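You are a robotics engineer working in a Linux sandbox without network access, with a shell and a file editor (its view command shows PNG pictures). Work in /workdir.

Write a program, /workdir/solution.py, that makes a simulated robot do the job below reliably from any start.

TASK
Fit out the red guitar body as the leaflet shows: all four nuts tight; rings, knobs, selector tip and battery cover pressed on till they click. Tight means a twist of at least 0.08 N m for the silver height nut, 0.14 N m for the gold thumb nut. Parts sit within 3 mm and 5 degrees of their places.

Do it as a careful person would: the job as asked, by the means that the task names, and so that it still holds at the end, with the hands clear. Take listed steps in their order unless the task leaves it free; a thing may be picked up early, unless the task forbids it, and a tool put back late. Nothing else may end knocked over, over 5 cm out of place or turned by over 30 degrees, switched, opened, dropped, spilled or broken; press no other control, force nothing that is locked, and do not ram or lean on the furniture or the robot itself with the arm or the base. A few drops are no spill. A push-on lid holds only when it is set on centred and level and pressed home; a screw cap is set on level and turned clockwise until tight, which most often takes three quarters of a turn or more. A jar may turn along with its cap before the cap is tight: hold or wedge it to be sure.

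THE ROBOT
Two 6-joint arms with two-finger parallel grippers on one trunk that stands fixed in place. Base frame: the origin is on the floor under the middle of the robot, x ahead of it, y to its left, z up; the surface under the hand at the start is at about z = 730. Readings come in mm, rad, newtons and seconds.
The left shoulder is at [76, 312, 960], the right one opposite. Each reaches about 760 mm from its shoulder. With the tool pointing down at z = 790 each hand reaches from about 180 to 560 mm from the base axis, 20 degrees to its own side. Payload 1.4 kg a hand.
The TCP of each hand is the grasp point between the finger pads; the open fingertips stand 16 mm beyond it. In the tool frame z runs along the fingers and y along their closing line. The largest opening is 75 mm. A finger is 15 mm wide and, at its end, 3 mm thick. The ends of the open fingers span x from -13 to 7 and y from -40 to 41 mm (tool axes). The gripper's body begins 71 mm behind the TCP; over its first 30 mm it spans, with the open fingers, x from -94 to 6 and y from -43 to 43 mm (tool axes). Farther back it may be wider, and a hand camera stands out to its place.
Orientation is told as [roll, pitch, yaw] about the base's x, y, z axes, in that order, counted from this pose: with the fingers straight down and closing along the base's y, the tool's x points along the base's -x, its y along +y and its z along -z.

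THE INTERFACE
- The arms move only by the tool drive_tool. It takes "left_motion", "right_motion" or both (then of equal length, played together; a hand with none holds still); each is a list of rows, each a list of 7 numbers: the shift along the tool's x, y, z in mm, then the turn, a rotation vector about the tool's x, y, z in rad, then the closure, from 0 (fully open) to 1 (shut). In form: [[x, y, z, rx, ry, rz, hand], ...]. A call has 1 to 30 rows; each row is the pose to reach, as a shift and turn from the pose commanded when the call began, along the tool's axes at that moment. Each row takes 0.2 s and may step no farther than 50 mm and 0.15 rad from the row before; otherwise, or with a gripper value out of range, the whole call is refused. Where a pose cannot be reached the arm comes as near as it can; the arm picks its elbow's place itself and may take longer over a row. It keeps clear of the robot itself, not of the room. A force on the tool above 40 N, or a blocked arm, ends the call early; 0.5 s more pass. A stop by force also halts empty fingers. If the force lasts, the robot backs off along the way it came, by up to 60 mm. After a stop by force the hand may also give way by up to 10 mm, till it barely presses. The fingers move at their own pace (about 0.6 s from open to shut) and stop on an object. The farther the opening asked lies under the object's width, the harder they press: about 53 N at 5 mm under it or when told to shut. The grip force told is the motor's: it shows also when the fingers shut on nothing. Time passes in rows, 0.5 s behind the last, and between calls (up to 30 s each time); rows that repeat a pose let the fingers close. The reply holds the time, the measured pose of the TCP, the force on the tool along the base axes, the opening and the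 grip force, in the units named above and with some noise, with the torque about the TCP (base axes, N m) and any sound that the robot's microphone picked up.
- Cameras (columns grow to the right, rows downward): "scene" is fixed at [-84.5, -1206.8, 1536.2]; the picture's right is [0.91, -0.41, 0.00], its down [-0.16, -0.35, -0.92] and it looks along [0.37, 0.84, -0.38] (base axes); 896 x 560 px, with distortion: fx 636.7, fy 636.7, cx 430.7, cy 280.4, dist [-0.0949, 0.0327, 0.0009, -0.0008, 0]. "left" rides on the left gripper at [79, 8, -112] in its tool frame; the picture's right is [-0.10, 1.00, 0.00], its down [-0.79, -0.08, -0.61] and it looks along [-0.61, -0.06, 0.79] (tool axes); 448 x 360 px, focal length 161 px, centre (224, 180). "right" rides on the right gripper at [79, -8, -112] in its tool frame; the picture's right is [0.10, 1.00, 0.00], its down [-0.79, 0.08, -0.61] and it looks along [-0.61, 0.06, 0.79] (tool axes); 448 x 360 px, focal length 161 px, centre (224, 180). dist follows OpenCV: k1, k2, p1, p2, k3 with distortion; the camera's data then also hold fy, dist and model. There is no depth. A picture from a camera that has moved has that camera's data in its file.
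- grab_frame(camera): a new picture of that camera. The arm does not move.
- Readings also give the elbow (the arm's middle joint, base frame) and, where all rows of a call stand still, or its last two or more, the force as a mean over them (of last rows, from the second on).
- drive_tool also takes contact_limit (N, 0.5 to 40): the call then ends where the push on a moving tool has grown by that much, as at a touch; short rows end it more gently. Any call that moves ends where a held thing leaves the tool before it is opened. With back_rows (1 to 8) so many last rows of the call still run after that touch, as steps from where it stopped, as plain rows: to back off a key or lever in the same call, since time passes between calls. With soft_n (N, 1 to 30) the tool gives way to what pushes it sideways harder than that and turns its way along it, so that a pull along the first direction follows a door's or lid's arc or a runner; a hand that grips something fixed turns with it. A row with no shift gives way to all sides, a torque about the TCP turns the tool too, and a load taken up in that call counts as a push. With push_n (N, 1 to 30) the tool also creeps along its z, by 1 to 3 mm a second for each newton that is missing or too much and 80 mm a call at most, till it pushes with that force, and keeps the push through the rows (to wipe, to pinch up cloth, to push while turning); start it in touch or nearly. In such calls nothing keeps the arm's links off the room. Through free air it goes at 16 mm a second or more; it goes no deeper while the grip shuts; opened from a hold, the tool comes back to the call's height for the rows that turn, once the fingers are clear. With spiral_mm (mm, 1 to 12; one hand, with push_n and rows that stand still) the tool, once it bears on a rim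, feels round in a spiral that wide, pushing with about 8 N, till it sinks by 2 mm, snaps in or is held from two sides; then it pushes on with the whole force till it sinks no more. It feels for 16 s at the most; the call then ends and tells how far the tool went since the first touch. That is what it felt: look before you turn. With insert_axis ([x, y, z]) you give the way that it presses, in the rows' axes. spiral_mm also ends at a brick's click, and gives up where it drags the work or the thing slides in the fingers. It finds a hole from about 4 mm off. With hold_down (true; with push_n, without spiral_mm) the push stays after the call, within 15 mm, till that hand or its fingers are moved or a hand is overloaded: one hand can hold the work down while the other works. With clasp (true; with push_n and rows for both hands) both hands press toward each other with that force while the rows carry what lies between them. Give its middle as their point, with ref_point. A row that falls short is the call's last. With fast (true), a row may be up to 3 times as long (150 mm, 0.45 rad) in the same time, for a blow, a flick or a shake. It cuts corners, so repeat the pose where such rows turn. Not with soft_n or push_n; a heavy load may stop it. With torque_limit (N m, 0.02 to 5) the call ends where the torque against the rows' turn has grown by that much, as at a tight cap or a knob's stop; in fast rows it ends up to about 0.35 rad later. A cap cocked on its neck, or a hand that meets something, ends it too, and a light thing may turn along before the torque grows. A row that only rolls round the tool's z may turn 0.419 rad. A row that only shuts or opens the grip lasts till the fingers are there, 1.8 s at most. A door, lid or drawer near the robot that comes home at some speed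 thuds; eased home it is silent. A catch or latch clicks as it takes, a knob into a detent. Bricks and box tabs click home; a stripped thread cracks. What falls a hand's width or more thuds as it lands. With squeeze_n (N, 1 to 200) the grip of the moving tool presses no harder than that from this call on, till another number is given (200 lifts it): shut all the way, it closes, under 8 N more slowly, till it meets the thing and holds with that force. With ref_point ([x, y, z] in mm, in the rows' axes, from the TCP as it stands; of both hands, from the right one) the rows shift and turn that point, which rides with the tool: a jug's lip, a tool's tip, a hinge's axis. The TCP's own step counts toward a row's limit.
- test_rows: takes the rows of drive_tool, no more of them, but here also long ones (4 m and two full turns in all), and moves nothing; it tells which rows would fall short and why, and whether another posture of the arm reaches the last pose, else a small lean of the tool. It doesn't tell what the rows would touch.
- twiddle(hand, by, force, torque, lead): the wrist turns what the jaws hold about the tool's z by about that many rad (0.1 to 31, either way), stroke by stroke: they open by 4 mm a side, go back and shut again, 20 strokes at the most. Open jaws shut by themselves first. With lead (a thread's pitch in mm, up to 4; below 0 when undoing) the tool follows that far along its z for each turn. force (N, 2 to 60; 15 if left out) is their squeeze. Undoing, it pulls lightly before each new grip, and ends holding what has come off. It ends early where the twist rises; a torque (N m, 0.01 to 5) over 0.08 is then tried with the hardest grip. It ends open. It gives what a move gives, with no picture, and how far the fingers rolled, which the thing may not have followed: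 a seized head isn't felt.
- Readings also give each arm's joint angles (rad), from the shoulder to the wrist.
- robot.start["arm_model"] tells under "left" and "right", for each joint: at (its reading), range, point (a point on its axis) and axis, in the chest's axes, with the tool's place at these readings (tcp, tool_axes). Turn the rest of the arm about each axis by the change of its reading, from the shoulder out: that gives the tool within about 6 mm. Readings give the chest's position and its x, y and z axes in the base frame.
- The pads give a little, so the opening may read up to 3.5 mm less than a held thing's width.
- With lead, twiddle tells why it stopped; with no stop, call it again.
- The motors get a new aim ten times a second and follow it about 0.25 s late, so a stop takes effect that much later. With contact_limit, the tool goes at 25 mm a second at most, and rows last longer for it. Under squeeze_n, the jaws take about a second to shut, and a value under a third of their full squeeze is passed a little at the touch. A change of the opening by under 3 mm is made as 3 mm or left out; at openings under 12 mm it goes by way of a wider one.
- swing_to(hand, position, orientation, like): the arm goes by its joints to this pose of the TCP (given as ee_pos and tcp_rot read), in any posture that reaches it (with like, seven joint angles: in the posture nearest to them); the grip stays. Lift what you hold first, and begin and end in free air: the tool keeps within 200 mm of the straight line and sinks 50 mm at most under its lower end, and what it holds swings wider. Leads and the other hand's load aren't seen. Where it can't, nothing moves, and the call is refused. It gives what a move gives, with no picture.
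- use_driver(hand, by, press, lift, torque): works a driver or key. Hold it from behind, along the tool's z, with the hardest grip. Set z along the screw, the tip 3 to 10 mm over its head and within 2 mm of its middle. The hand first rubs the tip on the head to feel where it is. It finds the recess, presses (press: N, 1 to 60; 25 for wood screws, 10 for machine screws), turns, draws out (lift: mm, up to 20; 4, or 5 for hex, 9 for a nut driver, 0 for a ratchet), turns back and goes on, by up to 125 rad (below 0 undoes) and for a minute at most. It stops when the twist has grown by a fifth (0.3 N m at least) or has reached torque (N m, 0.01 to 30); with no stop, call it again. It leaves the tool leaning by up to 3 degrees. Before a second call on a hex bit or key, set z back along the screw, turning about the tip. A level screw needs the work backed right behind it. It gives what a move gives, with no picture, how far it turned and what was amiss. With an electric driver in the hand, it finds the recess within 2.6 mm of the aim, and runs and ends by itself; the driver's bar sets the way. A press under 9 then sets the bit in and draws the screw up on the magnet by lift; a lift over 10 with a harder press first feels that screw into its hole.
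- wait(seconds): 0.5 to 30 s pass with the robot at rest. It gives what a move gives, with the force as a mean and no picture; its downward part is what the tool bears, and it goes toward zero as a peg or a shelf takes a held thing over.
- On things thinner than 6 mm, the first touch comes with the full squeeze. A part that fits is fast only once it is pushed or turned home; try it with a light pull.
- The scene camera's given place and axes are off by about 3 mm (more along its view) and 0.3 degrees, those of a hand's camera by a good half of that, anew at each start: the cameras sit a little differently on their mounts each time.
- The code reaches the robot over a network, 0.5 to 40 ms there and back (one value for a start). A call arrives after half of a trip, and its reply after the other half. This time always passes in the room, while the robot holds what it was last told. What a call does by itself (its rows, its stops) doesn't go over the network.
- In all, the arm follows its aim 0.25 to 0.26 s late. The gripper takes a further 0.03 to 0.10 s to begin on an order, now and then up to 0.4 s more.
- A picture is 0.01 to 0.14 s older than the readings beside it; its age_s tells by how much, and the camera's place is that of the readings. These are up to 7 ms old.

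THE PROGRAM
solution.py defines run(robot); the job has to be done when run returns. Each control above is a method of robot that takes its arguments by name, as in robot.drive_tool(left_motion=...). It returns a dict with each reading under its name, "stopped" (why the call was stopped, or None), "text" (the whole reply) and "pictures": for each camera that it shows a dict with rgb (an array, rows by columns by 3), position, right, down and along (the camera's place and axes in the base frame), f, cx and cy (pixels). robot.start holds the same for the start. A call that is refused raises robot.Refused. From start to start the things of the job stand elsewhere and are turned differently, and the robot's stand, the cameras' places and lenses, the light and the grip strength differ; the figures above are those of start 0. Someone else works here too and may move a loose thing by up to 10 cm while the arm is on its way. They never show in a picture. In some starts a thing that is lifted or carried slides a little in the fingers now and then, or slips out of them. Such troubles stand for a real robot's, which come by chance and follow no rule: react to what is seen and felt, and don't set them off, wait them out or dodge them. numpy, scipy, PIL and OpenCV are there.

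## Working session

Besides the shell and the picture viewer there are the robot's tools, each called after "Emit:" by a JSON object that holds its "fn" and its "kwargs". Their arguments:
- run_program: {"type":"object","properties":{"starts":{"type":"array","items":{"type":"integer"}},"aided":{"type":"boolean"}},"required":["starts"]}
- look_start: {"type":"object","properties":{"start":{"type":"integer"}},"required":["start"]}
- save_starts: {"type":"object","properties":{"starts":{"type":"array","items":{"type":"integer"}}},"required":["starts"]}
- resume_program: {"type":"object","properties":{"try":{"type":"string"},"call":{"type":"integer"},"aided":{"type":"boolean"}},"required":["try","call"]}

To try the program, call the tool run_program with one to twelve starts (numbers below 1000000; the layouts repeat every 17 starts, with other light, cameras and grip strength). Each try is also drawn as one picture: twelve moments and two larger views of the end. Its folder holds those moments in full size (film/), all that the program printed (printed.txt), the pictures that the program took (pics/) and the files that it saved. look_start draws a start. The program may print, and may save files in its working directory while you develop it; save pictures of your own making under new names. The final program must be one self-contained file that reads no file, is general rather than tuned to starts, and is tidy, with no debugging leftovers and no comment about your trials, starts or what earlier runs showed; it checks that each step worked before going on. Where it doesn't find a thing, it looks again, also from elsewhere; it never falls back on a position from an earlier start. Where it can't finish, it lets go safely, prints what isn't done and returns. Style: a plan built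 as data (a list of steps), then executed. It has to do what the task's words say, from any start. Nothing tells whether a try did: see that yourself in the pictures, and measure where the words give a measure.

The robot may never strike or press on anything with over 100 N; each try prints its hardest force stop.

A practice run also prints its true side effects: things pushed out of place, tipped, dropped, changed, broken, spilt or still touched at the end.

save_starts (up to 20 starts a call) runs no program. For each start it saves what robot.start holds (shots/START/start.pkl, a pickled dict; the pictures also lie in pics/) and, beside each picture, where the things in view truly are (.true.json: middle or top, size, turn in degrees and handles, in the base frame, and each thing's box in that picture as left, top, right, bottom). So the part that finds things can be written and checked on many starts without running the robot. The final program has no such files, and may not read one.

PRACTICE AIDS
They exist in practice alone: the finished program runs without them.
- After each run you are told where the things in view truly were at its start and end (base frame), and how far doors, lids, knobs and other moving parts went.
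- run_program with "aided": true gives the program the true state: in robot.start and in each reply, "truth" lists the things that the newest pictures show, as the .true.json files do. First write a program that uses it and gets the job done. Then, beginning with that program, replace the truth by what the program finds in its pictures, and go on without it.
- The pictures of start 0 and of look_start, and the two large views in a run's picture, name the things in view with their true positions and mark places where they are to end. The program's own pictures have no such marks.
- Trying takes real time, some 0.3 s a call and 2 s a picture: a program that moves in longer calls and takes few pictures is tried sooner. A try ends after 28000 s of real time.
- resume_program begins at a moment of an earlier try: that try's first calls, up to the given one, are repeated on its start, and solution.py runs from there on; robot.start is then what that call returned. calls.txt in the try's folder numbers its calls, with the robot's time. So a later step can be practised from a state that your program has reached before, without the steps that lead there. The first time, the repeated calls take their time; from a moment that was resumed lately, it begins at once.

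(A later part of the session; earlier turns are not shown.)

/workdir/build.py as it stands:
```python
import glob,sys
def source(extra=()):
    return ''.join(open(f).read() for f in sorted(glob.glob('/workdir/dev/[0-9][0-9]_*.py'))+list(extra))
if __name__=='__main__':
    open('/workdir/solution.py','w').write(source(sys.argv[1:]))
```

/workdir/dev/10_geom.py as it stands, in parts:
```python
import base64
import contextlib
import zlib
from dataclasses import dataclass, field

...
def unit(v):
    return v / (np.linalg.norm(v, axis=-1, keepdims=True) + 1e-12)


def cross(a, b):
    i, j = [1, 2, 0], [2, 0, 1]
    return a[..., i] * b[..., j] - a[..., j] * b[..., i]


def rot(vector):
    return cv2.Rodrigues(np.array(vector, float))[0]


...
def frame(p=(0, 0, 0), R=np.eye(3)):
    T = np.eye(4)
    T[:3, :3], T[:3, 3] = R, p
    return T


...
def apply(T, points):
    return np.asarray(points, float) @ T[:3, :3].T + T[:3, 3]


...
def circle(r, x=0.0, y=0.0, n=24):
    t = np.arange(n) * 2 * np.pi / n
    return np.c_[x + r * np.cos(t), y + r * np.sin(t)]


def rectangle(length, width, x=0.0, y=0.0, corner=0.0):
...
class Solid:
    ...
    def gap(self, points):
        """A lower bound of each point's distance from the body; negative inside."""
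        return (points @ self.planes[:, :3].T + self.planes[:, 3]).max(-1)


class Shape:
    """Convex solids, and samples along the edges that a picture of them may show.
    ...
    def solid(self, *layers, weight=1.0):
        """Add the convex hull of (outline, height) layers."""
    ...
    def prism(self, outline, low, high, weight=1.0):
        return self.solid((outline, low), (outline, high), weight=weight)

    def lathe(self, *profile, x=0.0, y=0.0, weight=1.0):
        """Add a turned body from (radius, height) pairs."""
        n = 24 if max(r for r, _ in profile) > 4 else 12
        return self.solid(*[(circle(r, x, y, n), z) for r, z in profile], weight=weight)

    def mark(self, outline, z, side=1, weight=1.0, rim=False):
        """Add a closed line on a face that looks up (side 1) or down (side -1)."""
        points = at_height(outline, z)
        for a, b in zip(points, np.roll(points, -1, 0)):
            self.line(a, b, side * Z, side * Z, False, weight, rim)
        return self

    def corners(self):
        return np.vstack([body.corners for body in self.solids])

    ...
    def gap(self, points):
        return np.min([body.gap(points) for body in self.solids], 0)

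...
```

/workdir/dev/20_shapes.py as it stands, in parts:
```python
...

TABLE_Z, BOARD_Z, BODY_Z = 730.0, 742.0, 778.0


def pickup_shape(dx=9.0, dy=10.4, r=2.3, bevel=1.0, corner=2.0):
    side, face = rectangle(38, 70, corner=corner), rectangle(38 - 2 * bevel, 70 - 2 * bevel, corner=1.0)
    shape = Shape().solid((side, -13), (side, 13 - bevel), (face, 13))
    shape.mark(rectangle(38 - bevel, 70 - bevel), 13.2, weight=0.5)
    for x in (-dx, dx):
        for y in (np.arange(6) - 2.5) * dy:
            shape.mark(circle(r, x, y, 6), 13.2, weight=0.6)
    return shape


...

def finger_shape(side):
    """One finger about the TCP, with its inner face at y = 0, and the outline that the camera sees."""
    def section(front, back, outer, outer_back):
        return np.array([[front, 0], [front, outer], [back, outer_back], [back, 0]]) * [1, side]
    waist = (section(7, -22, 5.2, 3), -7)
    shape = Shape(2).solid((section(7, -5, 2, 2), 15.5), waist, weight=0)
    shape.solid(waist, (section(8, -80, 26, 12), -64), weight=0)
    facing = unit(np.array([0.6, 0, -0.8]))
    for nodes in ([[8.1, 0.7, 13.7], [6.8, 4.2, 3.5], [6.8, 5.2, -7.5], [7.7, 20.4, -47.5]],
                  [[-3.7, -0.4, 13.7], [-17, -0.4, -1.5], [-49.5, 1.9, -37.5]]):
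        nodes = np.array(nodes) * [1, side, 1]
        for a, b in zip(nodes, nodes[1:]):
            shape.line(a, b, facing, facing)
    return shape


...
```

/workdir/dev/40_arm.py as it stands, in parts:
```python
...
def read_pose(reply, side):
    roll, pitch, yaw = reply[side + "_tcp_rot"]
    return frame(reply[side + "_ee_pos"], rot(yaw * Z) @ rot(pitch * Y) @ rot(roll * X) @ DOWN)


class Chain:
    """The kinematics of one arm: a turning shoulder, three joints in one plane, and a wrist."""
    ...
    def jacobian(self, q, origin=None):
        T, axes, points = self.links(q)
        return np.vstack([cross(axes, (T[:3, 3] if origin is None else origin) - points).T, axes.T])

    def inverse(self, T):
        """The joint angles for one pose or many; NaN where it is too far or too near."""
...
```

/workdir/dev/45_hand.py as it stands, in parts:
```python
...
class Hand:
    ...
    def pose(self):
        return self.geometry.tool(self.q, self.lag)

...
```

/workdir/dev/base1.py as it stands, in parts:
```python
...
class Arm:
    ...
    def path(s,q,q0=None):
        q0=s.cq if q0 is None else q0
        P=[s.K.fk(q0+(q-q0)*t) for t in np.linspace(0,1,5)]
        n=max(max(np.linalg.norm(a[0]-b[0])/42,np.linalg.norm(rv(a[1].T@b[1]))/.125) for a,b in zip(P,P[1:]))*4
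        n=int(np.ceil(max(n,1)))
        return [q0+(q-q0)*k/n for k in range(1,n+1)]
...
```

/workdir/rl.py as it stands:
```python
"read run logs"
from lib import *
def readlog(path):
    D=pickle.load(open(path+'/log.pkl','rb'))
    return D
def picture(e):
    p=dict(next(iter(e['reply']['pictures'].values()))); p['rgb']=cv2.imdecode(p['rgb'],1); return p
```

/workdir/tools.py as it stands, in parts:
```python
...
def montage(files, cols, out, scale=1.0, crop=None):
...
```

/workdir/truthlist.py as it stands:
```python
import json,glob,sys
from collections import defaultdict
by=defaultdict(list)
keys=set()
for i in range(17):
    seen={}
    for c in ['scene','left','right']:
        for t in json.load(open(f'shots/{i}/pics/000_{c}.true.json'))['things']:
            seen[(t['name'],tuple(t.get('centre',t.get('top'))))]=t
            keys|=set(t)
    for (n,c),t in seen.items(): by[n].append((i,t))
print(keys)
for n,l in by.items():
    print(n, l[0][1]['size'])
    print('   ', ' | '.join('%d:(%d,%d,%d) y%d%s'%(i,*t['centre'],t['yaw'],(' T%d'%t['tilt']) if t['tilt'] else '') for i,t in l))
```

```bash
cd /workdir
python3 truthlist.py | cut -c1-900
```

```text
{'yaw', 'tilt', 'foot_top_z', 'centre', 'size', 'name', 'box'}
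black guitar pickup [38.0, 70.0, 26.0]
    0:(332,353,755) y-177 | 1:(387,88,755) y-69 | 2:(544,452,755) y59 | 3:(508,421,754) y25 T18 | 4:(531,351,755) y-18 | 5:(455,432,751) y158 T13 | 6:(483,253,755) y89 | 7:(554,408,755) y-173 | 8:(520,480,751) y122 T16 | 9:(436,425,755) y-90 | 10:(559,250,755) y-2 | 11:(458,269,755) y174 | 12:(288,274,755) y-114 | 13:(407,455,755) y-27 | 14:(396,324,755) y105 | 15:(413,433,749) y88 T24 | 16:(414,262,755) y-58
silver guitar pickup [38.0, 70.0, 26.0]
    0:(409,438,743) y92 | 1:(536,245,755) y-90 | 2:(455,427,755) y-26 | 3:(495,287,755) y169 | 4:(536,245,755) y-90 | 5:(562,293,755) y-88 | 6:(364,387,749) y-80 T24 | 7:(462,446,749) y90 T90 | 8:(536,345,755) y-90 | 9:(439,356,755) y-123 | 10:(522,180,755) y87 | 11:(370,135,752) y17 T22 | 12:(455,396,755) y-4 | 13:(336,297,755) y-154 | 14:(490,232,755) y-47 | 15:(511,363,755) y-161 | 16:(436,195,755) y-90
silver guitar bridge [14.0, 92.0, 10.0]
    0:(599,220,747) y-90 | 1:(472,364,747) y-13 | 2:(677,251,747) y-69 | 3:(599,220,747) y-90 | 4:(724,11,735) y-3 | 5:(599,220,747) y-90 | 6:(471,330,747) y55 | 7:(411,151,747) y175 | 8:(649,270,747) y-90 | 9:(505,451,747) y-16 | 10:(658,129,747) y89 | 11:(676,155,747) y69 | 12:(565,223,747) y-102 | 13:(549,270,747) y-90 | 14:(287,203,747) y-173 | 15:(559,268,747) y-109 | 16:(549,120,747) y-90
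gold tailpiece [18.0, 102.0, 13.0]
    0:(346,-18,748) y-7 | 1:(467,236,748) y-173 | 2:(536,272,748) y-90 | 3:(332,183,748) y-161 | 4:(536,172,748) y-90 | 5:(420,211,748) y71 | 6:(319,-93,745) y162 T21 | 7:(371,245,736) y0 | 8:(441,244,748) y-86 | 9:(295,455,748) y21 | 10:(389,155,748) y-25 | 11:(530,240,748) y167 | 12:(436,222,748) y-90 | 13:(477,319,748) y2 | 14:(445,148,748) y85 | 15:(486,222,748) y-90 | 16:(436,122,748) y-90
silver control plate [92.0, 30.0, 33.0]
    0:(375,-382,758) y134 | 1:(650,-394,758) y47 | 2:(713,-279,755) y-177 T11 | 3:(680,-289,754) y-25 T39 | 4:(518,-421,758) y91 | 5:(639,-251,758) y17 | 6:(675,-368,754) y-167 T13 | 7:(483,-438,754) y42 T13 | 8:(687,-295,758) y-122 | 9:(615,-261,754) y120 T13 | 10:(543,-543,754) y-148 T12 | 11:(638,-480,758) y-21 | 12:(437,-341,758) y99 | 13:(548,-211,758) y33 | 14:(374,-318,758) y-28 | 15:(593,-334,758) y159 | 16:(506,-478,758) y-61
pickup selector [32.0, 32.0, 42.0]
    0:(353,-203,763) y-30 | 1:(724,-306,751) y132 | 2:(516,-334,763) y160 | 3:(554,-284,763) y1 | 4:(494,-277,763) y73 | 5:(627,-418,763) y-157 | 6:(467,-364,763) y36 | 7:(584,-324,763) y-161 | 8:(399,-171,763) y-154 | 9:(579,-341,763) y171 | 10:(444,-473,763) y-42 | 11:(400,-130,763) y88 | 12:(263,16,751) y-22 | 13:(282,-68,763) y88 | 14:(285,-347,763) y62 | 15:(382,-360,763) y2 | 16:(411,-570,746) y-59 T64
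blue preamp battery [48.0, 26.0, 17.0]
    0:(486,-418,750) y-76 | 1:(564,-319,750) y-15 | 2:(371,-173,746) y-112 T26 | 3:(617,-225,750) y-49 | 4:(363,-38,738) y-81 | 5:(373,-375,750) y53 | 6:(544,-354,750) y104 | 7:(421,-239,750) y176 | 8:(394,-302,750) y-24 | 9:(455,-304,750) y83 | 10:(390,-342,750) y-14 | 11:(375,-276,748) y-150 T25 | 12:(288,-114,750) y21 | 13:(500,-332,750) y135 | 14:(620,-443,744) y-89 T50 | 15:(398,-233,750) y-2 | 16:(525,-355,750) y22
cream pickup ring [52.0, 92.0, 8.0]
    0:(628,413,746) y149 | 0:(658,287,747) y76 T1 | 1:(716,362,743) y112 T7 | 1:(649,245,746) y-90 | 2:(644,447,746) y-153 | 2:(604,339,746) y-103 | 3:(668,384,745) y-115 T12 | 3:(599,295,746) y-90 | 4:(630,362,746) y49 | 4:(653,174,746) y-115 | 5:(605,425,743) y-82 T17 | 5:(678,293,747) y-61 T1 | 6:(671,342,743) y69 T10 | 6:(642,240,746) y-115 T1 | 7:(630,412,746) y-159 | 7:(701,289,747) y75 T1 | 8:(682,462,746) y-57 T14 | 8:(436,399,746) y-8 | 9:(604,371,747) y-128 T1 | 10:(700,330,742) y-11 T9 | 10:(649,195,746) y-90 | 11:(440,377,743) y54 T12 | 11:(674,231,746) y-80 | 12:(592,433,741) y89 T15 | 12:(573,286,746) y94 | 13:(584,449,746) y-72 | 13:(558,325,746) y-91 | 14:(496,319,746) y89 | 14:(608,315,746) y127 | 15:(656,381,744) y-179 T15 | 15:(422,336,746) y6 | 16:(605,330,742) y78 T15 | 16:(598,200,746) y-24
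silver height nut [20.0, 20.0, 8.0]
    0:(518,433,734) y175 | 0:(387,263,746) y-177 | 1:(619,326,746) y2 | 1:(371,250,734) y-74 | 2:(359,433,734) y29 T180 | 2:(453,307,746) y-113 | 3:(383,403,746) y-70 | 3:(368,296,746) y31 | 4:(362,246,734) y109 | 4:(410,248,746) y-166 | 5:(395,269,746) y-89 | 5:(347,280,746) y-33 | 6:(409,147,746) y-85 | 6:(345,318,746) y-169 | 7:(677,202,746) y153 | 7:(420,304,746) y-147 | 8:(441,285,746) y-158 | 8:(374,443,740) y30 T51 | 9:(282,169,746) y-36 | 9:(435,273,746) y-15 | 10:(563,111,746) y-86 | 10:(436,322,740) y-11 T50 | 11:(537,153,746) y-133 | 11:(394,287,746) y-134 | 12:(401,388,746) y-109 | 12:(296,433,734) y-65 | 13:(295,385,746) y-59 | 13:(265,176,734) y-67 | 14:(290,331,746) y71 | 15:(354,248,746) y131 | 15:(394,254,746) y175 | 16:(280,334,734) y75 | 16:(286,115,746) y-169
gold thumb nut [21.0, 21.0, 12.0]
    0:(522,346,748) y-32 | 0:(351,221,748) y82 | 1:(371,172,741) y-163 T42 | 1:(403,323,748) y-104 | 2:(368,176,740) y86 T90 | 2:(366,339,740) y-86 T90 | 3:(314,267,740) y-84 T90 | 3:(435,240,748) y96 | 4:(388,72,748) y-131 | 4:(403,330,748) y64 | 5:(311,209,736) y-11 | 5:(313,353,740) y-74 T90 | 6:(352,110,748) y-155 | 6:(344,274,748) y-50 | 7:(588,220,748) y-108 | 7:(366,337,740) y-81 T90 | 8:(369,331,736) y30 | 8:(362,214,736) y178 | 9:(263,77,740) y-82 T90 | 9:(623,240,736) y94 | 10:(383,274,748) y-19 | 10:(407,65,748) y-10 | 11:(363,-41,736) y-118 | 11:(361,58,736) y95 | 12:(330,367,748) y-114 | 12:(475,316,748) y-63 | 13:(292,18,748) y-121 | 13:(276,484,736) y-163 | 14:(270,290,740) y-93 T90 | 15:(353,330,748) y56 | 15:(352,401,748) y110 | 16:(346,218,748) y-21 | 16:(284,-79,748) y118
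black control knob [21.0, 21.0, 17.0]
    0:(541,-206,750) y105 | 0:(637,-293,750) y-141 | 1:(396,-443,750) y161 | 1:(400,-129,750) y28 | 2:(402,113,750) y131 | 2:(547,-238,750) y-28 | 3:(499,-212,750) y-70 | 3:(339,-291,750) y-179 | 4:(737,-301,740) y-79 T89 | 4:(549,-260,750) y-167 | 5:(428,-230,750) y-136 | 5:(437,-330,750) y-24 | 6:(413,-271,750) y20 | 6:(622,-263,750) y67 | 7:(534,-345,750) y89 | 8:(469,-355,750) y3 | 9:(337,-161,750) y9 | 9:(492,-206,750) y88 | 10:(705,-367,750) y-32 | 10:(567,-423,750) y134 | 11:(404,-62,750) y-98 | 11:(406,-358,750) y82 | 12:(297,-396,750) y-10 | 12:(576,-395,750) y77 | 13:(283,-227,750) y-116 | 13:(340,-202,750) y-42 | 14:(606,-327,750) y9 | 14:(476,-273,750) y-167 | 15:(340,-97,750) y-42 | 15:(467,-299,750) y119 | 16:(425,-315,750) y-141 | 16:(269,-418,738) y18
orange selector tip [12.0, 12.0, 19.0]
    0:(439,-293,748) y162 T89 | 1:(349,-351,736) y113 T86 | 2:(430,-206,748) y58 T89 | 3:(604,-388,748) y-28 T89 | 4:(421,-251,748) y177 T90 | 5:(482,-375,748) y75 T89 | 6:(467,-435,748) y89 T89 | 7:(406,-184,748) y63 T89 | 8:(568,-284,748) y152 T90 | 9:(455,-225,748) y124 T89 | 10:(402,-236,748) y68 T89 | 12:(382,-230,748) y-114 T90 | 14:(425,-444,748) y-117 T90 | 15:(432,-339,748) y100 T89 | 16:(469,-547,736) y-68 T90
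black battery cover [66.0, 58.0, 18.0]
    7:(445,-327,751) y-179 | 8:(608,-194,751) y-159 | 9:(405,-380,748) y8 T10 | 11:(476,-476,751) y-82 | 13:(421,-356,751) y-100 | 14:(311,-451,751) y-9
travel guitar work board [850.0, 330.0, 32.0]
    14:(446,-60,746) y-90
```

```bash
cd /workdir && cat > tmp/side.py <<'E'
import sys; sys.path.insert(0,'/workdir')
from rl import *
ims=[]
for s in (9,16):
    d=readlog(f'runs/011_start{s}')
    P=[e for e in d['log'] if e['call']=='grab_frame'][-2:]
    for e in P:
        p=picture(e); ims.append(cv2.resize(p['rgb'][...,::-1],None,fx=1.7,fy=1.7,interpolation=cv2.INTER_CUBIC))
montage(ims,2,'tmp/a.png')
E
python3 tmp/side.py
```

```text
(no output)
```

View /workdir/tmp/a.png

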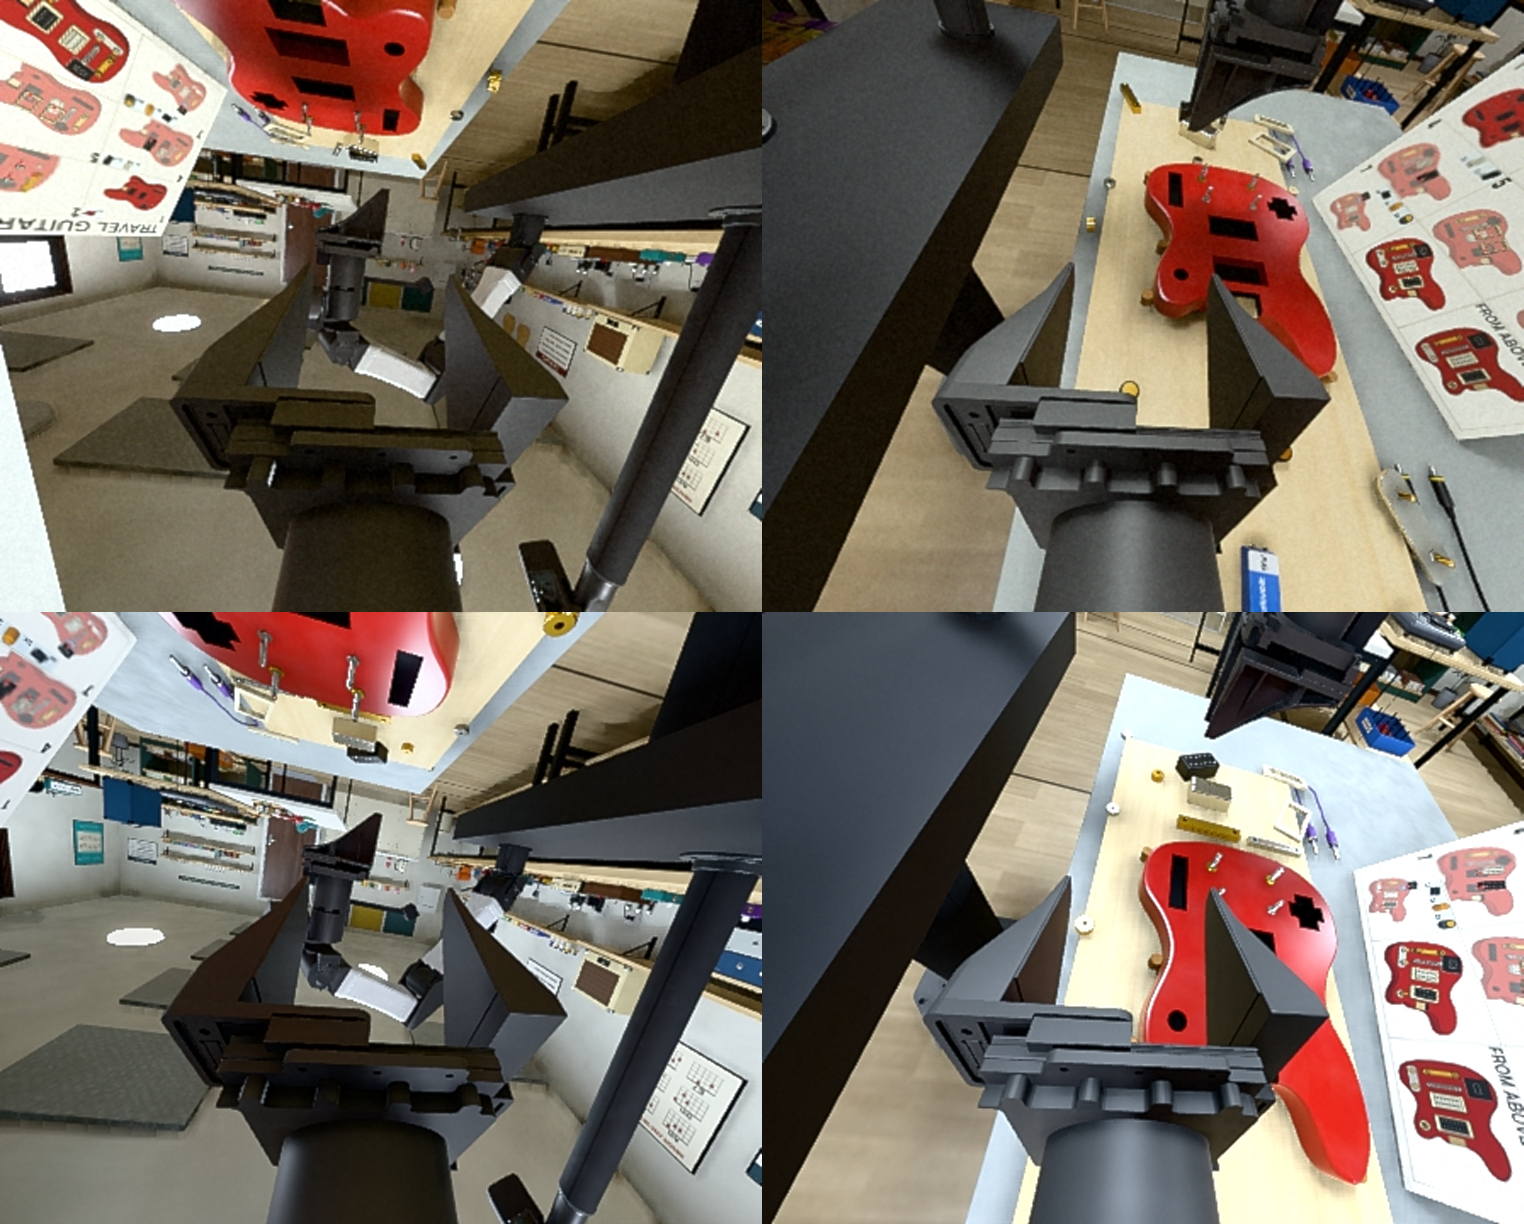

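```bash
cd /workdir && cat > tmp/stiff.py <<'E'
import sys; sys.path.insert(0,'/workdir')
from rl import *
for s in (9,16):
    d=readlog(f'runs/011_start{s}'); ch=Chain(d['start'],'left')
    cmd=None; R=[]
    for e in d['log']:
        if e['call']=='swing_to' and e['args']['hand']=='left':
            cmd=read_pose({'left_ee_pos':e['args']['position'],'left_tcp_rot':e['args']['orientation']},'left')
        if e['call']=='drive_tool' and 'left_motion' in e['args'] and cmd is not None:
            r=e['args']['left_motion'][-1]; cmd=cmd@frame(r[:3],rot(r[3:6])); rep=e['reply']
            q=ch.inverse(read_pose(rep,'left')); a=ch.inverse(cmd); J=ch.jacobian(q)
            tau=J.T@np.r_[np.array(rep['left_ft_force'])*1e-3,rep['left_wrist_torque']]
            R.append((len(e['args']['left_motion']),*(a-q)*1e3,*tau,*rep['left_ft_force'],*rep['left_wrist_torque']))
    R=np.array(R); print(s,len(R))
    one=R[R[:,0]==1]
    print(one[12:24,1:])
    for nm,S in (('one',one),('all',R[R[:,0]>3])):
      for j in range(6):
        A=np.c_[S[:,1+j],np.ones(len(S))]; c,res=np.linalg.lstsq(A,S[:,7+j],rcond=None)[:2]
        print(nm,j,'K %.1f off %.2f rms %.2f sd %.2f'%(-c[0]*1e3,c[1],np.sqrt(res[0]/len(S)),S[:,7+j].std()))
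E
python3 tmp/stiff.py
```

```text
9 183
[[ -6.18  16.12  12.8  -15.3   -7.94  -7.16   0.3   -1.41  -1.19  -0.43  -0.1    0.08   0.1   -1.1    3.4    0.04   0.04   0.06]
 [ -5.95  15.36  10.25 -15.02  -7.29  -6.11   0.25  -1.1   -0.87  -0.28  -0.08   0.09  -0.1   -0.9    2.8    0.06   0.06   0.08]
 [ -5.82  14.79  12.29 -16.52  -7.22  -6.01   0.07  -1.75  -1.43  -0.5   -0.02   0.05   0.5   -0.7    4.3    0.06   0.07   0.05]
 [ -5.45  15.07  12.99 -16.54  -7.    -5.71   0.17  -0.96  -0.59  -0.13  -0.06   0.04  -0.4   -0.3    2.7    0.06   0.07   0.03]
 [ -5.98  17.12  16.3  -19.92  -7.28  -6.17  -0.3   -1.18  -1.02  -0.38   0.13  -0.01   1.     0.1    2.8    0.04   0.05   0.03]
 [ -5.73  23.24  17.32 -22.09  -7.09  -5.99   0.23  -1.57  -1.09  -0.34  -0.12   0.1   -0.3   -0.6    4.1    0.01   0.09   0.05]
 [ -5.13  30.08  17.14 -18.79  -6.65  -5.56   0.17  -3.16  -1.71  -0.41  -0.04   0.04  -1.6    0.5    8.8    0.09   0.07   0.04]
 [ -4.54  35.68  18.97 -18.24  -6.24  -5.13   0.35  -3.37  -1.78  -0.4   -0.12   0.04  -2.     0.3    9.5    0.11   0.11   0.02]
 [ -5.23  41.36  20.57 -16.55  -6.55  -5.75   0.13  -2.65  -1.1   -0.16  -0.04   0.05  -2.3    1.1    7.8    0.06   0.07   0.04]
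 [ -4.18  47.03  20.99 -13.69  -4.85  -4.96   0.44  -2.77  -1.27  -0.27  -0.14   0.08  -2.5    0.3    7.9    0.07   0.04   0.06]
 [ -4.62  51.83  21.54  -7.06  -5.99  -5.4    0.34  -5.28  -1.87  -0.19  -0.15   0.1   -5.6    2.7   15.8    0.09   0.14   0.06]
 [ -4.16  56.29  23.75  -3.77  -5.62  -5.09   0.28  -5.6   -1.98  -0.29  -0.13   0.1   -5.9    3.1   16.5    0.04   0.08   0.06]]
one 0 K 53.6 off -0.03 rms 0.25 sd 0.33
one 1 K 99.1 off 0.61 rms 0.49 sd 1.34
one 2 K 68.8 off -0.01 rms 0.52 sd 0.64
one 3 K 2.7 off -0.36 rms 0.18 sd 0.18
one 4 K -4.3 off -0.09 rms 0.10 sd 0.11
one 5 K 5.0 off 0.04 rms 0.04 sd 0.05
all 0 K 37.4 off 0.01 rms 0.24 sd 0.26
all 1 K 4.5 off 0.07 rms 0.57 sd 0.57
all 2 K 85.6 off -0.18 rms 0.68 sd 0.97
all 3 K -43.6 off 0.05 rms 0.57 sd 0.68
all 4 K 1.5 off 0.01 rms 0.11 sd 0.11
all 5 K 6.9 off -0.01 rms 0.09 sd 0.10
16 183
[[  3.21 -34.75  23.93 -23.64  10.16   8.95  -0.02  -0.3   -1.79  -1.25  -0.03  -0.06   4.4   -4.8   -1.2    0.03   0.05  -0.08]
 [  3.53 -28.21  24.13 -21.39  10.41   9.16  -0.48  -0.62  -2.    -1.29   0.12  -0.09   5.1   -4.3   -0.5    0.06   0.08  -0.07]
 [  3.67 -23.2   28.07 -24.36  10.53   9.24   0.33  -0.61  -1.7   -1.08  -0.13  -0.05   3.2   -4.4   -0.2    0.06   0.06  -0.09]
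 [  3.55 -16.93  22.5  -21.07  10.48   9.13  -0.44  -0.83  -1.91  -1.15   0.12  -0.06   4.4   -3.7    0.2    0.07   0.08  -0.04]
 [  4.06 -11.87  20.58 -22.23  10.8    9.52  -0.54  -0.24  -1.04  -0.66   0.14  -0.11   3.3   -2.    -0.4    0.07   0.07  -0.08]
 [  2.99  -4.99  20.06 -20.58   8.2    8.64   0.29  -0.48  -0.83  -0.44  -0.13  -0.07   1.2   -1.9    0.5    0.07   0.07  -0.11]
 [  2.71   0.89  22.22 -20.63   8.07   8.38  -0.62  -1.13  -1.21  -0.56   0.2   -0.13   2.3   -0.7    1.8    0.09   0.03  -0.06]
 [  3.42   6.4   23.29 -21.24   8.55   8.91  -0.16  -1.1   -1.01  -0.43   0.02  -0.04   1.1   -0.7    1.9    0.03   0.05  -0.04]
 [  3.83  12.64  20.86 -21.07   8.83   9.22  -0.23  -1.42  -1.32  -0.55   0.08  -0.05   1.5   -1.     2.5    0.1    0.06  -0.02]
 [  3.97  15.19  24.13 -21.9    8.95   9.3   -0.17  -1.41  -0.82  -0.21   0.06  -0.07   0.1    0.5    3.     0.08   0.03  -0.04]
 [  4.1   16.24  22.83 -23.66   9.01   9.41  -0.06  -1.28  -0.99  -0.38   0.02  -0.05   0.6   -0.4    2.4    0.05   0.02  -0.04]
 [  3.3   14.89  24.37 -23.86   8.5    8.79  -0.14  -1.04  -0.75  -0.27   0.04  -0.04   0.5   -0.1    2.     0.04   0.03  -0.03]]
one 0 K 93.1 off 0.25 rms 0.35 sd 0.37
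one 1 K 11.4 off -1.02 rms 0.64 sd 0.68
one 2 K 71.5 off 0.18 rms 0.46 sd 0.97
one 3 K -54.8 off 0.65 rms 0.67 sd 0.72
one 4 K -14.5 off -0.05 rms 0.11 sd 0.16
one 5 K 4.4 off -0.01 rms 0.07 sd 0.07
all 0 K 38.0 off 0.03 rms 0.26 sd 0.29
all 1 K -1.4 off 0.08 rms 0.70 sd 0.70
all 2 K 67.8 off -0.13 rms 0.95 sd 1.15
all 3 K -27.6 off -0.03 rms 0.85 sd 0.89
all 4 K -1.5 off 0.00 rms 0.12 sd 0.12
all 5 K 4.9 off 0.00 rms 0.12 sd 0.12
```

```bash
cd /workdir
python3 - <<'E'
import re
p='/workdir/dev/20_shapes.py'; s=open(p).read()
a=s.index('def pickup_shape'); b=s.index('def finger_shape')
new='''def pickup_shape():
    side, face = rectangle(38, 70, corner=2), rectangle(36, 68, corner=1)
    shape = Shape().solid((side, -13), (side, 12), (face, 13)).mark(rectangle(37, 69), 13.2, weight=0.5)
    for x in (-9.2, 9.2):
        for y in (np.arange(6) - 2.5) * 10.45:
            shape.mark(circle(2.5, x, y, 6), 13.2, weight=0.6)
    return shape


def bar_shape(width, length, half, y, bore):
    shape = Shape().prism(rectangle(width, length), -half, half)
    return shape.mark(circle(bore, 0, y, 10), half).mark(circle(bore, 0, -y, 10), half)


def plate_shape():
    shape = Shape().prism(rectangle(92, 30, corner=9), -2, 1.3)
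    for x in (-SHAFT_X, SHAFT_X):
        shape.lathe((8.5, -16.5), (10, -15), (10, -2), x=x, weight=0.5)
        shape.lathe((2.7, 1.3), (2.7, 13.6), (1, 16.5), x=x, weight=1.5)
    return shape


def selector_shape():
    shape = Shape(2).lathe((8.6, -21), (8.6, -6), weight=0.6).lathe((16, -6), (16, -4.4))
    return shape.lathe((7.5, -4.4), (7.5, 5)).lathe((1.8, 5), (1.8, 19.5), (0.7, 21), weight=1.5)


def battery_shape():
    return Shape().prism(rectangle(44.8, 25.4, -1.5), -8.5, 8.5).prism(rectangle(3, 18, 22.4), -3, 3, weight=0)


def ring_shape():
    outer, inner = rectangle(52, 92), rectangle(39.6, 72.1)
    shape = Shape()
    shape.edges = Shape().prism(outer, -4, 4).mark(inner, 4).mark(inner, -4).edges
    for i in range(4):
        shape.prism(np.array([outer[i - 1], outer[i], inner[i], inner[i - 1]]), -4, 4, weight=0)
    return shape


def nut_shape(r, half, bore):
    shape = Shape(2).lathe((r, -half), (r, half))
    return shape.mark(circle(bore, n=10), half).mark(circle(bore, n=10), -half, -1)


def knob_shape():
    shape = Shape(2).lathe((10.7, -8.5), (10.2, 5.5), (8.8, 8.5))
    return shape.mark(circle(8.4), 8.5, weight=1.5).mark(circle(3.2, n=10), -8.5, -1, weight=0.3)


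def tip_shape():
    dome = [(5.8 * np.cos(t), 5.4 + 4.1 * np.sin(t)) for t in (0, 0.45, 0.9, 1.35)]
    return Shape(1.5).lathe((6, -9.5), *dome).mark(circle(2.1, n=10), -9.5, -1)


def cover_shape():
    shape = Shape().prism(rectangle(66, 58, corner=2.7), -4, -0.9)
    return shape.prism(rectangle(33, 11.2), -0.9, 9, weight=0.4).prism(rectangle(56, 48), -9, -4, weight=0)


'''
s=s[:a]+new+s[b:]
s=s.replace("TABLE_Z, BOARD_Z, BODY_Z = 730.0, 742.0, 778.0\n","TABLE_Z, BOARD_Z, BODY_Z = 730.0, 742.0, 778.0\nSHAFT_X = 27.6\n")
open(p,'w').write(s)
E
cat > dev/25_kinds.py <<'E'


# ---------------------------------------------------------------- the parts and the ways to hold them

FULL_OPENING = 75.0
ROUND = 24  # so many turns about its axis stand for all those of a round part
PAD = np.array([[7, 16], [-5, 16], [-24, -10], [7, -10]], float)  # a finger's inner face (x, z)
LEANS = 48  # steps of the fingers' direction about the closing line


def hand_points():
    """Points on the hand, with the side (-1, 0 or 1) with which each opens and whether it is a fingertip's."""
    finger = [(x, y, 16, 1) for x in (-5, -1, 3, 7) for y in (0, 2.5)]
    finger += [(x, y, z, 1) for back, outer, z in ((-9, 3.4, 11), (-13, 4, 6), (-17, 4.6, 0), (-22, 5.2, -7))
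               for x in (back, 7) for y in (0, outer)]
    finger += [(x, y, z, 0) for back, outer, z in ((-36, 10, -21), (-50, 15, -35), (-65, 20, -50), (-80, 25, -64))
               for x, y in ((back, 0), (back, outer / 2), (back / 2, outer * 0.7), (8, 0), (8, outer))]
    points = [(x, side * y, z, side, tip) for x, y, z, tip in finger for side in (-1, 1)]
    body = [(x, z) for x in (-94, -70, -45, -20, 8) for z in (-66,)] + [(-94, -101), (8, -101)]
    points += [(x, y, z, 0, 0) for x, z in body for y in np.linspace(-48, 48, 6)]
    camera = ((58, -108), (72, -98), (88, -104), (100, -120))
    points += [(x, y, z, 0, 0) for x, z in camera for y in np.linspace(-30, 30, 4)]
    points += [(-44 + x, y, z, 0, 0) for z in (-150, -230) for x, y in circle(36, n=6)]
    points = np.array(points, float)
    return points[:, :3], points[:, 3:4] * Y, points[:, 4] > 0


HAND, HAND_SIDE, HAND_TIP = hand_points()


def hand_at(width):
    return HAND + HAND_SIDE * np.asarray(width, float)[..., None, None] / 2


@dataclass(eq=False)
class Pinch:
    """Two opposite sides of a part: the middle between them, the closing line, the width,
    and half of the line along which the pads should touch."""
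    centre: tuple
    axis: np.ndarray
    width: float
    line: np.ndarray
    cost: float = 0.0
    room: float = 8.0  # how far each finger stands off before it closes
    final: bool = True  # whether the part can be fitted in this hold

    @property
    def opening(self):
        return min(self.width + 2 * self.room, FULL_OPENING)


@dataclass(eq=False)
class Kind:
    name: str
    shape: Shape
    pinches: list
    turns: int = 2  # how many turns about its z leave it the same
    two_sided: bool = False  # the same upside down

    def __post_init__(self):
        self.corners = self.shape.corners()
        self.round = self.turns == ROUND
        self.radius = np.linalg.norm(self.corners[:, :2], axis=1).max()
        self.bottom, self.top = self.corners[:, 2].min(), self.corners[:, 2].max()
        alike = [rot(2 * np.pi * i / self.turns * Z) for i in range(self.turns)]
        self.alike = np.array([frame(R=R) for R in alike + [R @ rot(np.pi * Y) for R in alike if self.two_sided]])

    @functools.cached_property
    def grasps(self):
        """The tool's poses in the part's frame, and for each its pinch, its pad's depth and lean, and its cost."""
        edges = np.roll(PAD, -1, 0) - PAD
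        inward = unit(np.c_[-edges[:, 1], edges[:, 0]])
        poses, rows = [], []
        for (i, pinch), lean in itertools.product(enumerate(self.pinches), range(LEANS)):
            half = np.linalg.norm(pinch.line)
            across = cross(pinch.axis, unit(pinch.line))
            touch = np.linspace(-1, 1, 21)[:, None] * pinch.line + np.array([-2, 0, 2])[:, None, None] * across
            along = rot(2 * np.pi * lean / LEANS * pinch.axis) @ (-Z if abs(pinch.axis[2]) < 0.5 else X)
            R = np.c_[cross(pinch.axis, along), pinch.axis, along]
            for level, z in enumerate(np.arange(0, 25, 2.0)):
                spots = np.array([[x, z] for x in (-2, 0, 1.5, 3, 4.5, 6, 8, 10, -5, -8)])
                on_pad = (touch @ R)[None, ..., ::2] + spots[:, None, None]
                inside = np.clip(((on_pad[..., None, :] - PAD) * inward).sum(-1).min(-1) + 0.5, 0, 1)
                lengths = inside.mean(-1) * 2 * half
                held = np.minimum(0.7 * lengths.min(1) + 0.3 * lengths.mean(1), 12) - 0.03 * np.abs(spots[:, 0])
                x = spots[held.argmax(), 0]
                T = frame(pinch.centre - R @ [x, 0, z], R)
                if held.max() > 2 and self.shape.gap(apply(T, hand_at(pinch.width + 2))).min() > 0:
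                    poses.append(T)
                    rows.append((i, level, lean, pinch.cost + 8 / held.max()))
        pinch, level, lean, cost = np.array(rows).T
        pinch = pinch.astype(int)
        width, opening, final = np.array([(p.width, p.opening, p.final) for p in self.pinches])[pinch].T
        return SimpleNamespace(poses=np.array(poses), pinch=pinch, level=level.astype(int), lean=lean.astype(int),
                               cost=cost, width=width, opening=opening, final=final > 0)


PICKUP_PINCHES = [Pinch((0, 0, 3), X, 38, 10 * Z), Pinch((0, 0, 0), Y, 70, 12 * Z, 3),
                  Pinch((0, 0, 0), Z, 26, 12 * X, 1, final=False)]
SILVER_PICKUP = Kind("silver pickup", pickup_shape(), PICKUP_PINCHES)
BLACK_PICKUP = Kind("black pickup", pickup_shape(), PICKUP_PINCHES)
TAILPIECE = Kind("tailpiece", bar_shape(18, 102, 6.5, 41, 3.8),
                 [Pinch((0, y, 0), X, 18, 6.5 * Z, abs(y) / 15) for y in (0, -22, 22)])
BRIDGE = Kind("bridge", bar_shape(14, 92, 5, 37, 3.3),
              [Pinch((0, y, 0), X, 14, 5 * Z, abs(y) / 15) for y in (0, -20, 20)])
HEIGHT_NUT = Kind("height nut", nut_shape(9.9, 4, 2.7), [Pinch((0, 0, 0), Y, 20, 4 * Z)], ROUND, True)
THUMB_NUT = Kind("thumb nut", nut_shape(10.4, 6, 3.3), [Pinch((0, 0, 0), Y, 21, 6 * Z)], ROUND, True)
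RING = Kind("ring", ring_shape(),
            [Pinch((0, 0, 0), X, 52, 4 * Z), Pinch((0, 41, 0), Y, 10, 4 * Z, 1, final=False),
             Pinch((0, 41, 0), -Y, 10, 4 * Z, 1, final=False), Pinch((22.9, 0, 0), X, 6.2, 4 * Z, 1, final=False),
             Pinch((22.9, 0, 0), -X, 6.2, 4 * Z, 1, final=False)])
BATTERY = Kind("battery", battery_shape(), [Pinch((0, 0, 0), Y, 26, 8.5 * Z), Pinch((0, 0, 0), X, 48, 8.5 * Z, 1)])
SELECTOR = Kind("selector", selector_shape(), [Pinch((0, 0, 0.5), Y, 15, 4.5 * Z, room=7),
                                               Pinch((0, 0, 12), Y, 3.6, 7 * Z, 1.5, room=10)], ROUND)
PLATE = Kind("control plate", plate_shape(),
             [Pinch((0, 0, -0.3), Y, 30, 8 * X)]
             + [Pinch((SHAFT_X, 0, 8.5), rot(turn * Z) @ X, 5.4, 5 * Z, 2) for turn in np.arange(8) * np.pi / 4])
COVER = Kind("battery cover", cover_shape(), [Pinch((0, 0, 4), Y, 11.2, 5 * Z), Pinch((0, 0, 4), X, 33, 5 * Z, 0.5)])
KNOB = Kind("knob", knob_shape(), [Pinch((0, 0, -1), Y, 21, 7 * Z)], ROUND)
TIP = Kind("selector tip", tip_shape(), [Pinch((0, 0, -1.5), Y, 12, 7.5 * Z)], ROUND)


@dataclass(eq=False)
class Part:
    kind: Kind
    pose: np.ndarray
    cov: np.ndarray
    fitted: bool = False

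    @property
    def place(self):
        return self.pose[:3, 3]
E
sed -i 's/^import contextlib$/import contextlib\nimport functools\nimport itertools/; s/^from dataclasses import dataclass, field$/from dataclasses import dataclass, field\nfrom types import SimpleNamespace/' dev/10_geom.py
sed -i '/^FULL_OPENING = 75.0$/d' dev/45_hand.py
cat > tmp/t1.py <<'E'
import sys; sys.path.insert(0,'/workdir')
from lib import *
for k in (SILVER_PICKUP,TAILPIECE,BRIDGE,HEIGHT_NUT,THUMB_NUT,RING,BATTERY,SELECTOR,PLATE,COVER,KNOB,TIP):
    t=time.time(); g=k.grasps; print(k.name,len(g.cost),np.bincount(g.pinch),g.cost.min().round(2),round(time.time()-t,2))
print(HAND.shape)
E
python3 tmp/t1.py
```

```text
silver pickup 1598 [514 542 542] 0.67 0.33
tailpiece 1374 [458 458 458] 0.67 0.33
bridge 1308 [436 436 436] 0.8 0.33
height nut 416 [416] 1.0 0.11
thumb nut 450 [450] 0.67 0.11
ring 1876 [416 358 358 372 372] 1.0 0.62
battery 988 [494 494] 0.67 0.24
selector 285 [173 112] 0.89 0.26
control plate 1076 [484  78  70  69  70  78  77  73  77] 0.67 1.23
battery cover 70 [35 35] 0.91 0.23
knob 468 [468] 0.67 0.11
selector tip 474 [474] 0.67 0.12
(158, 3)
```

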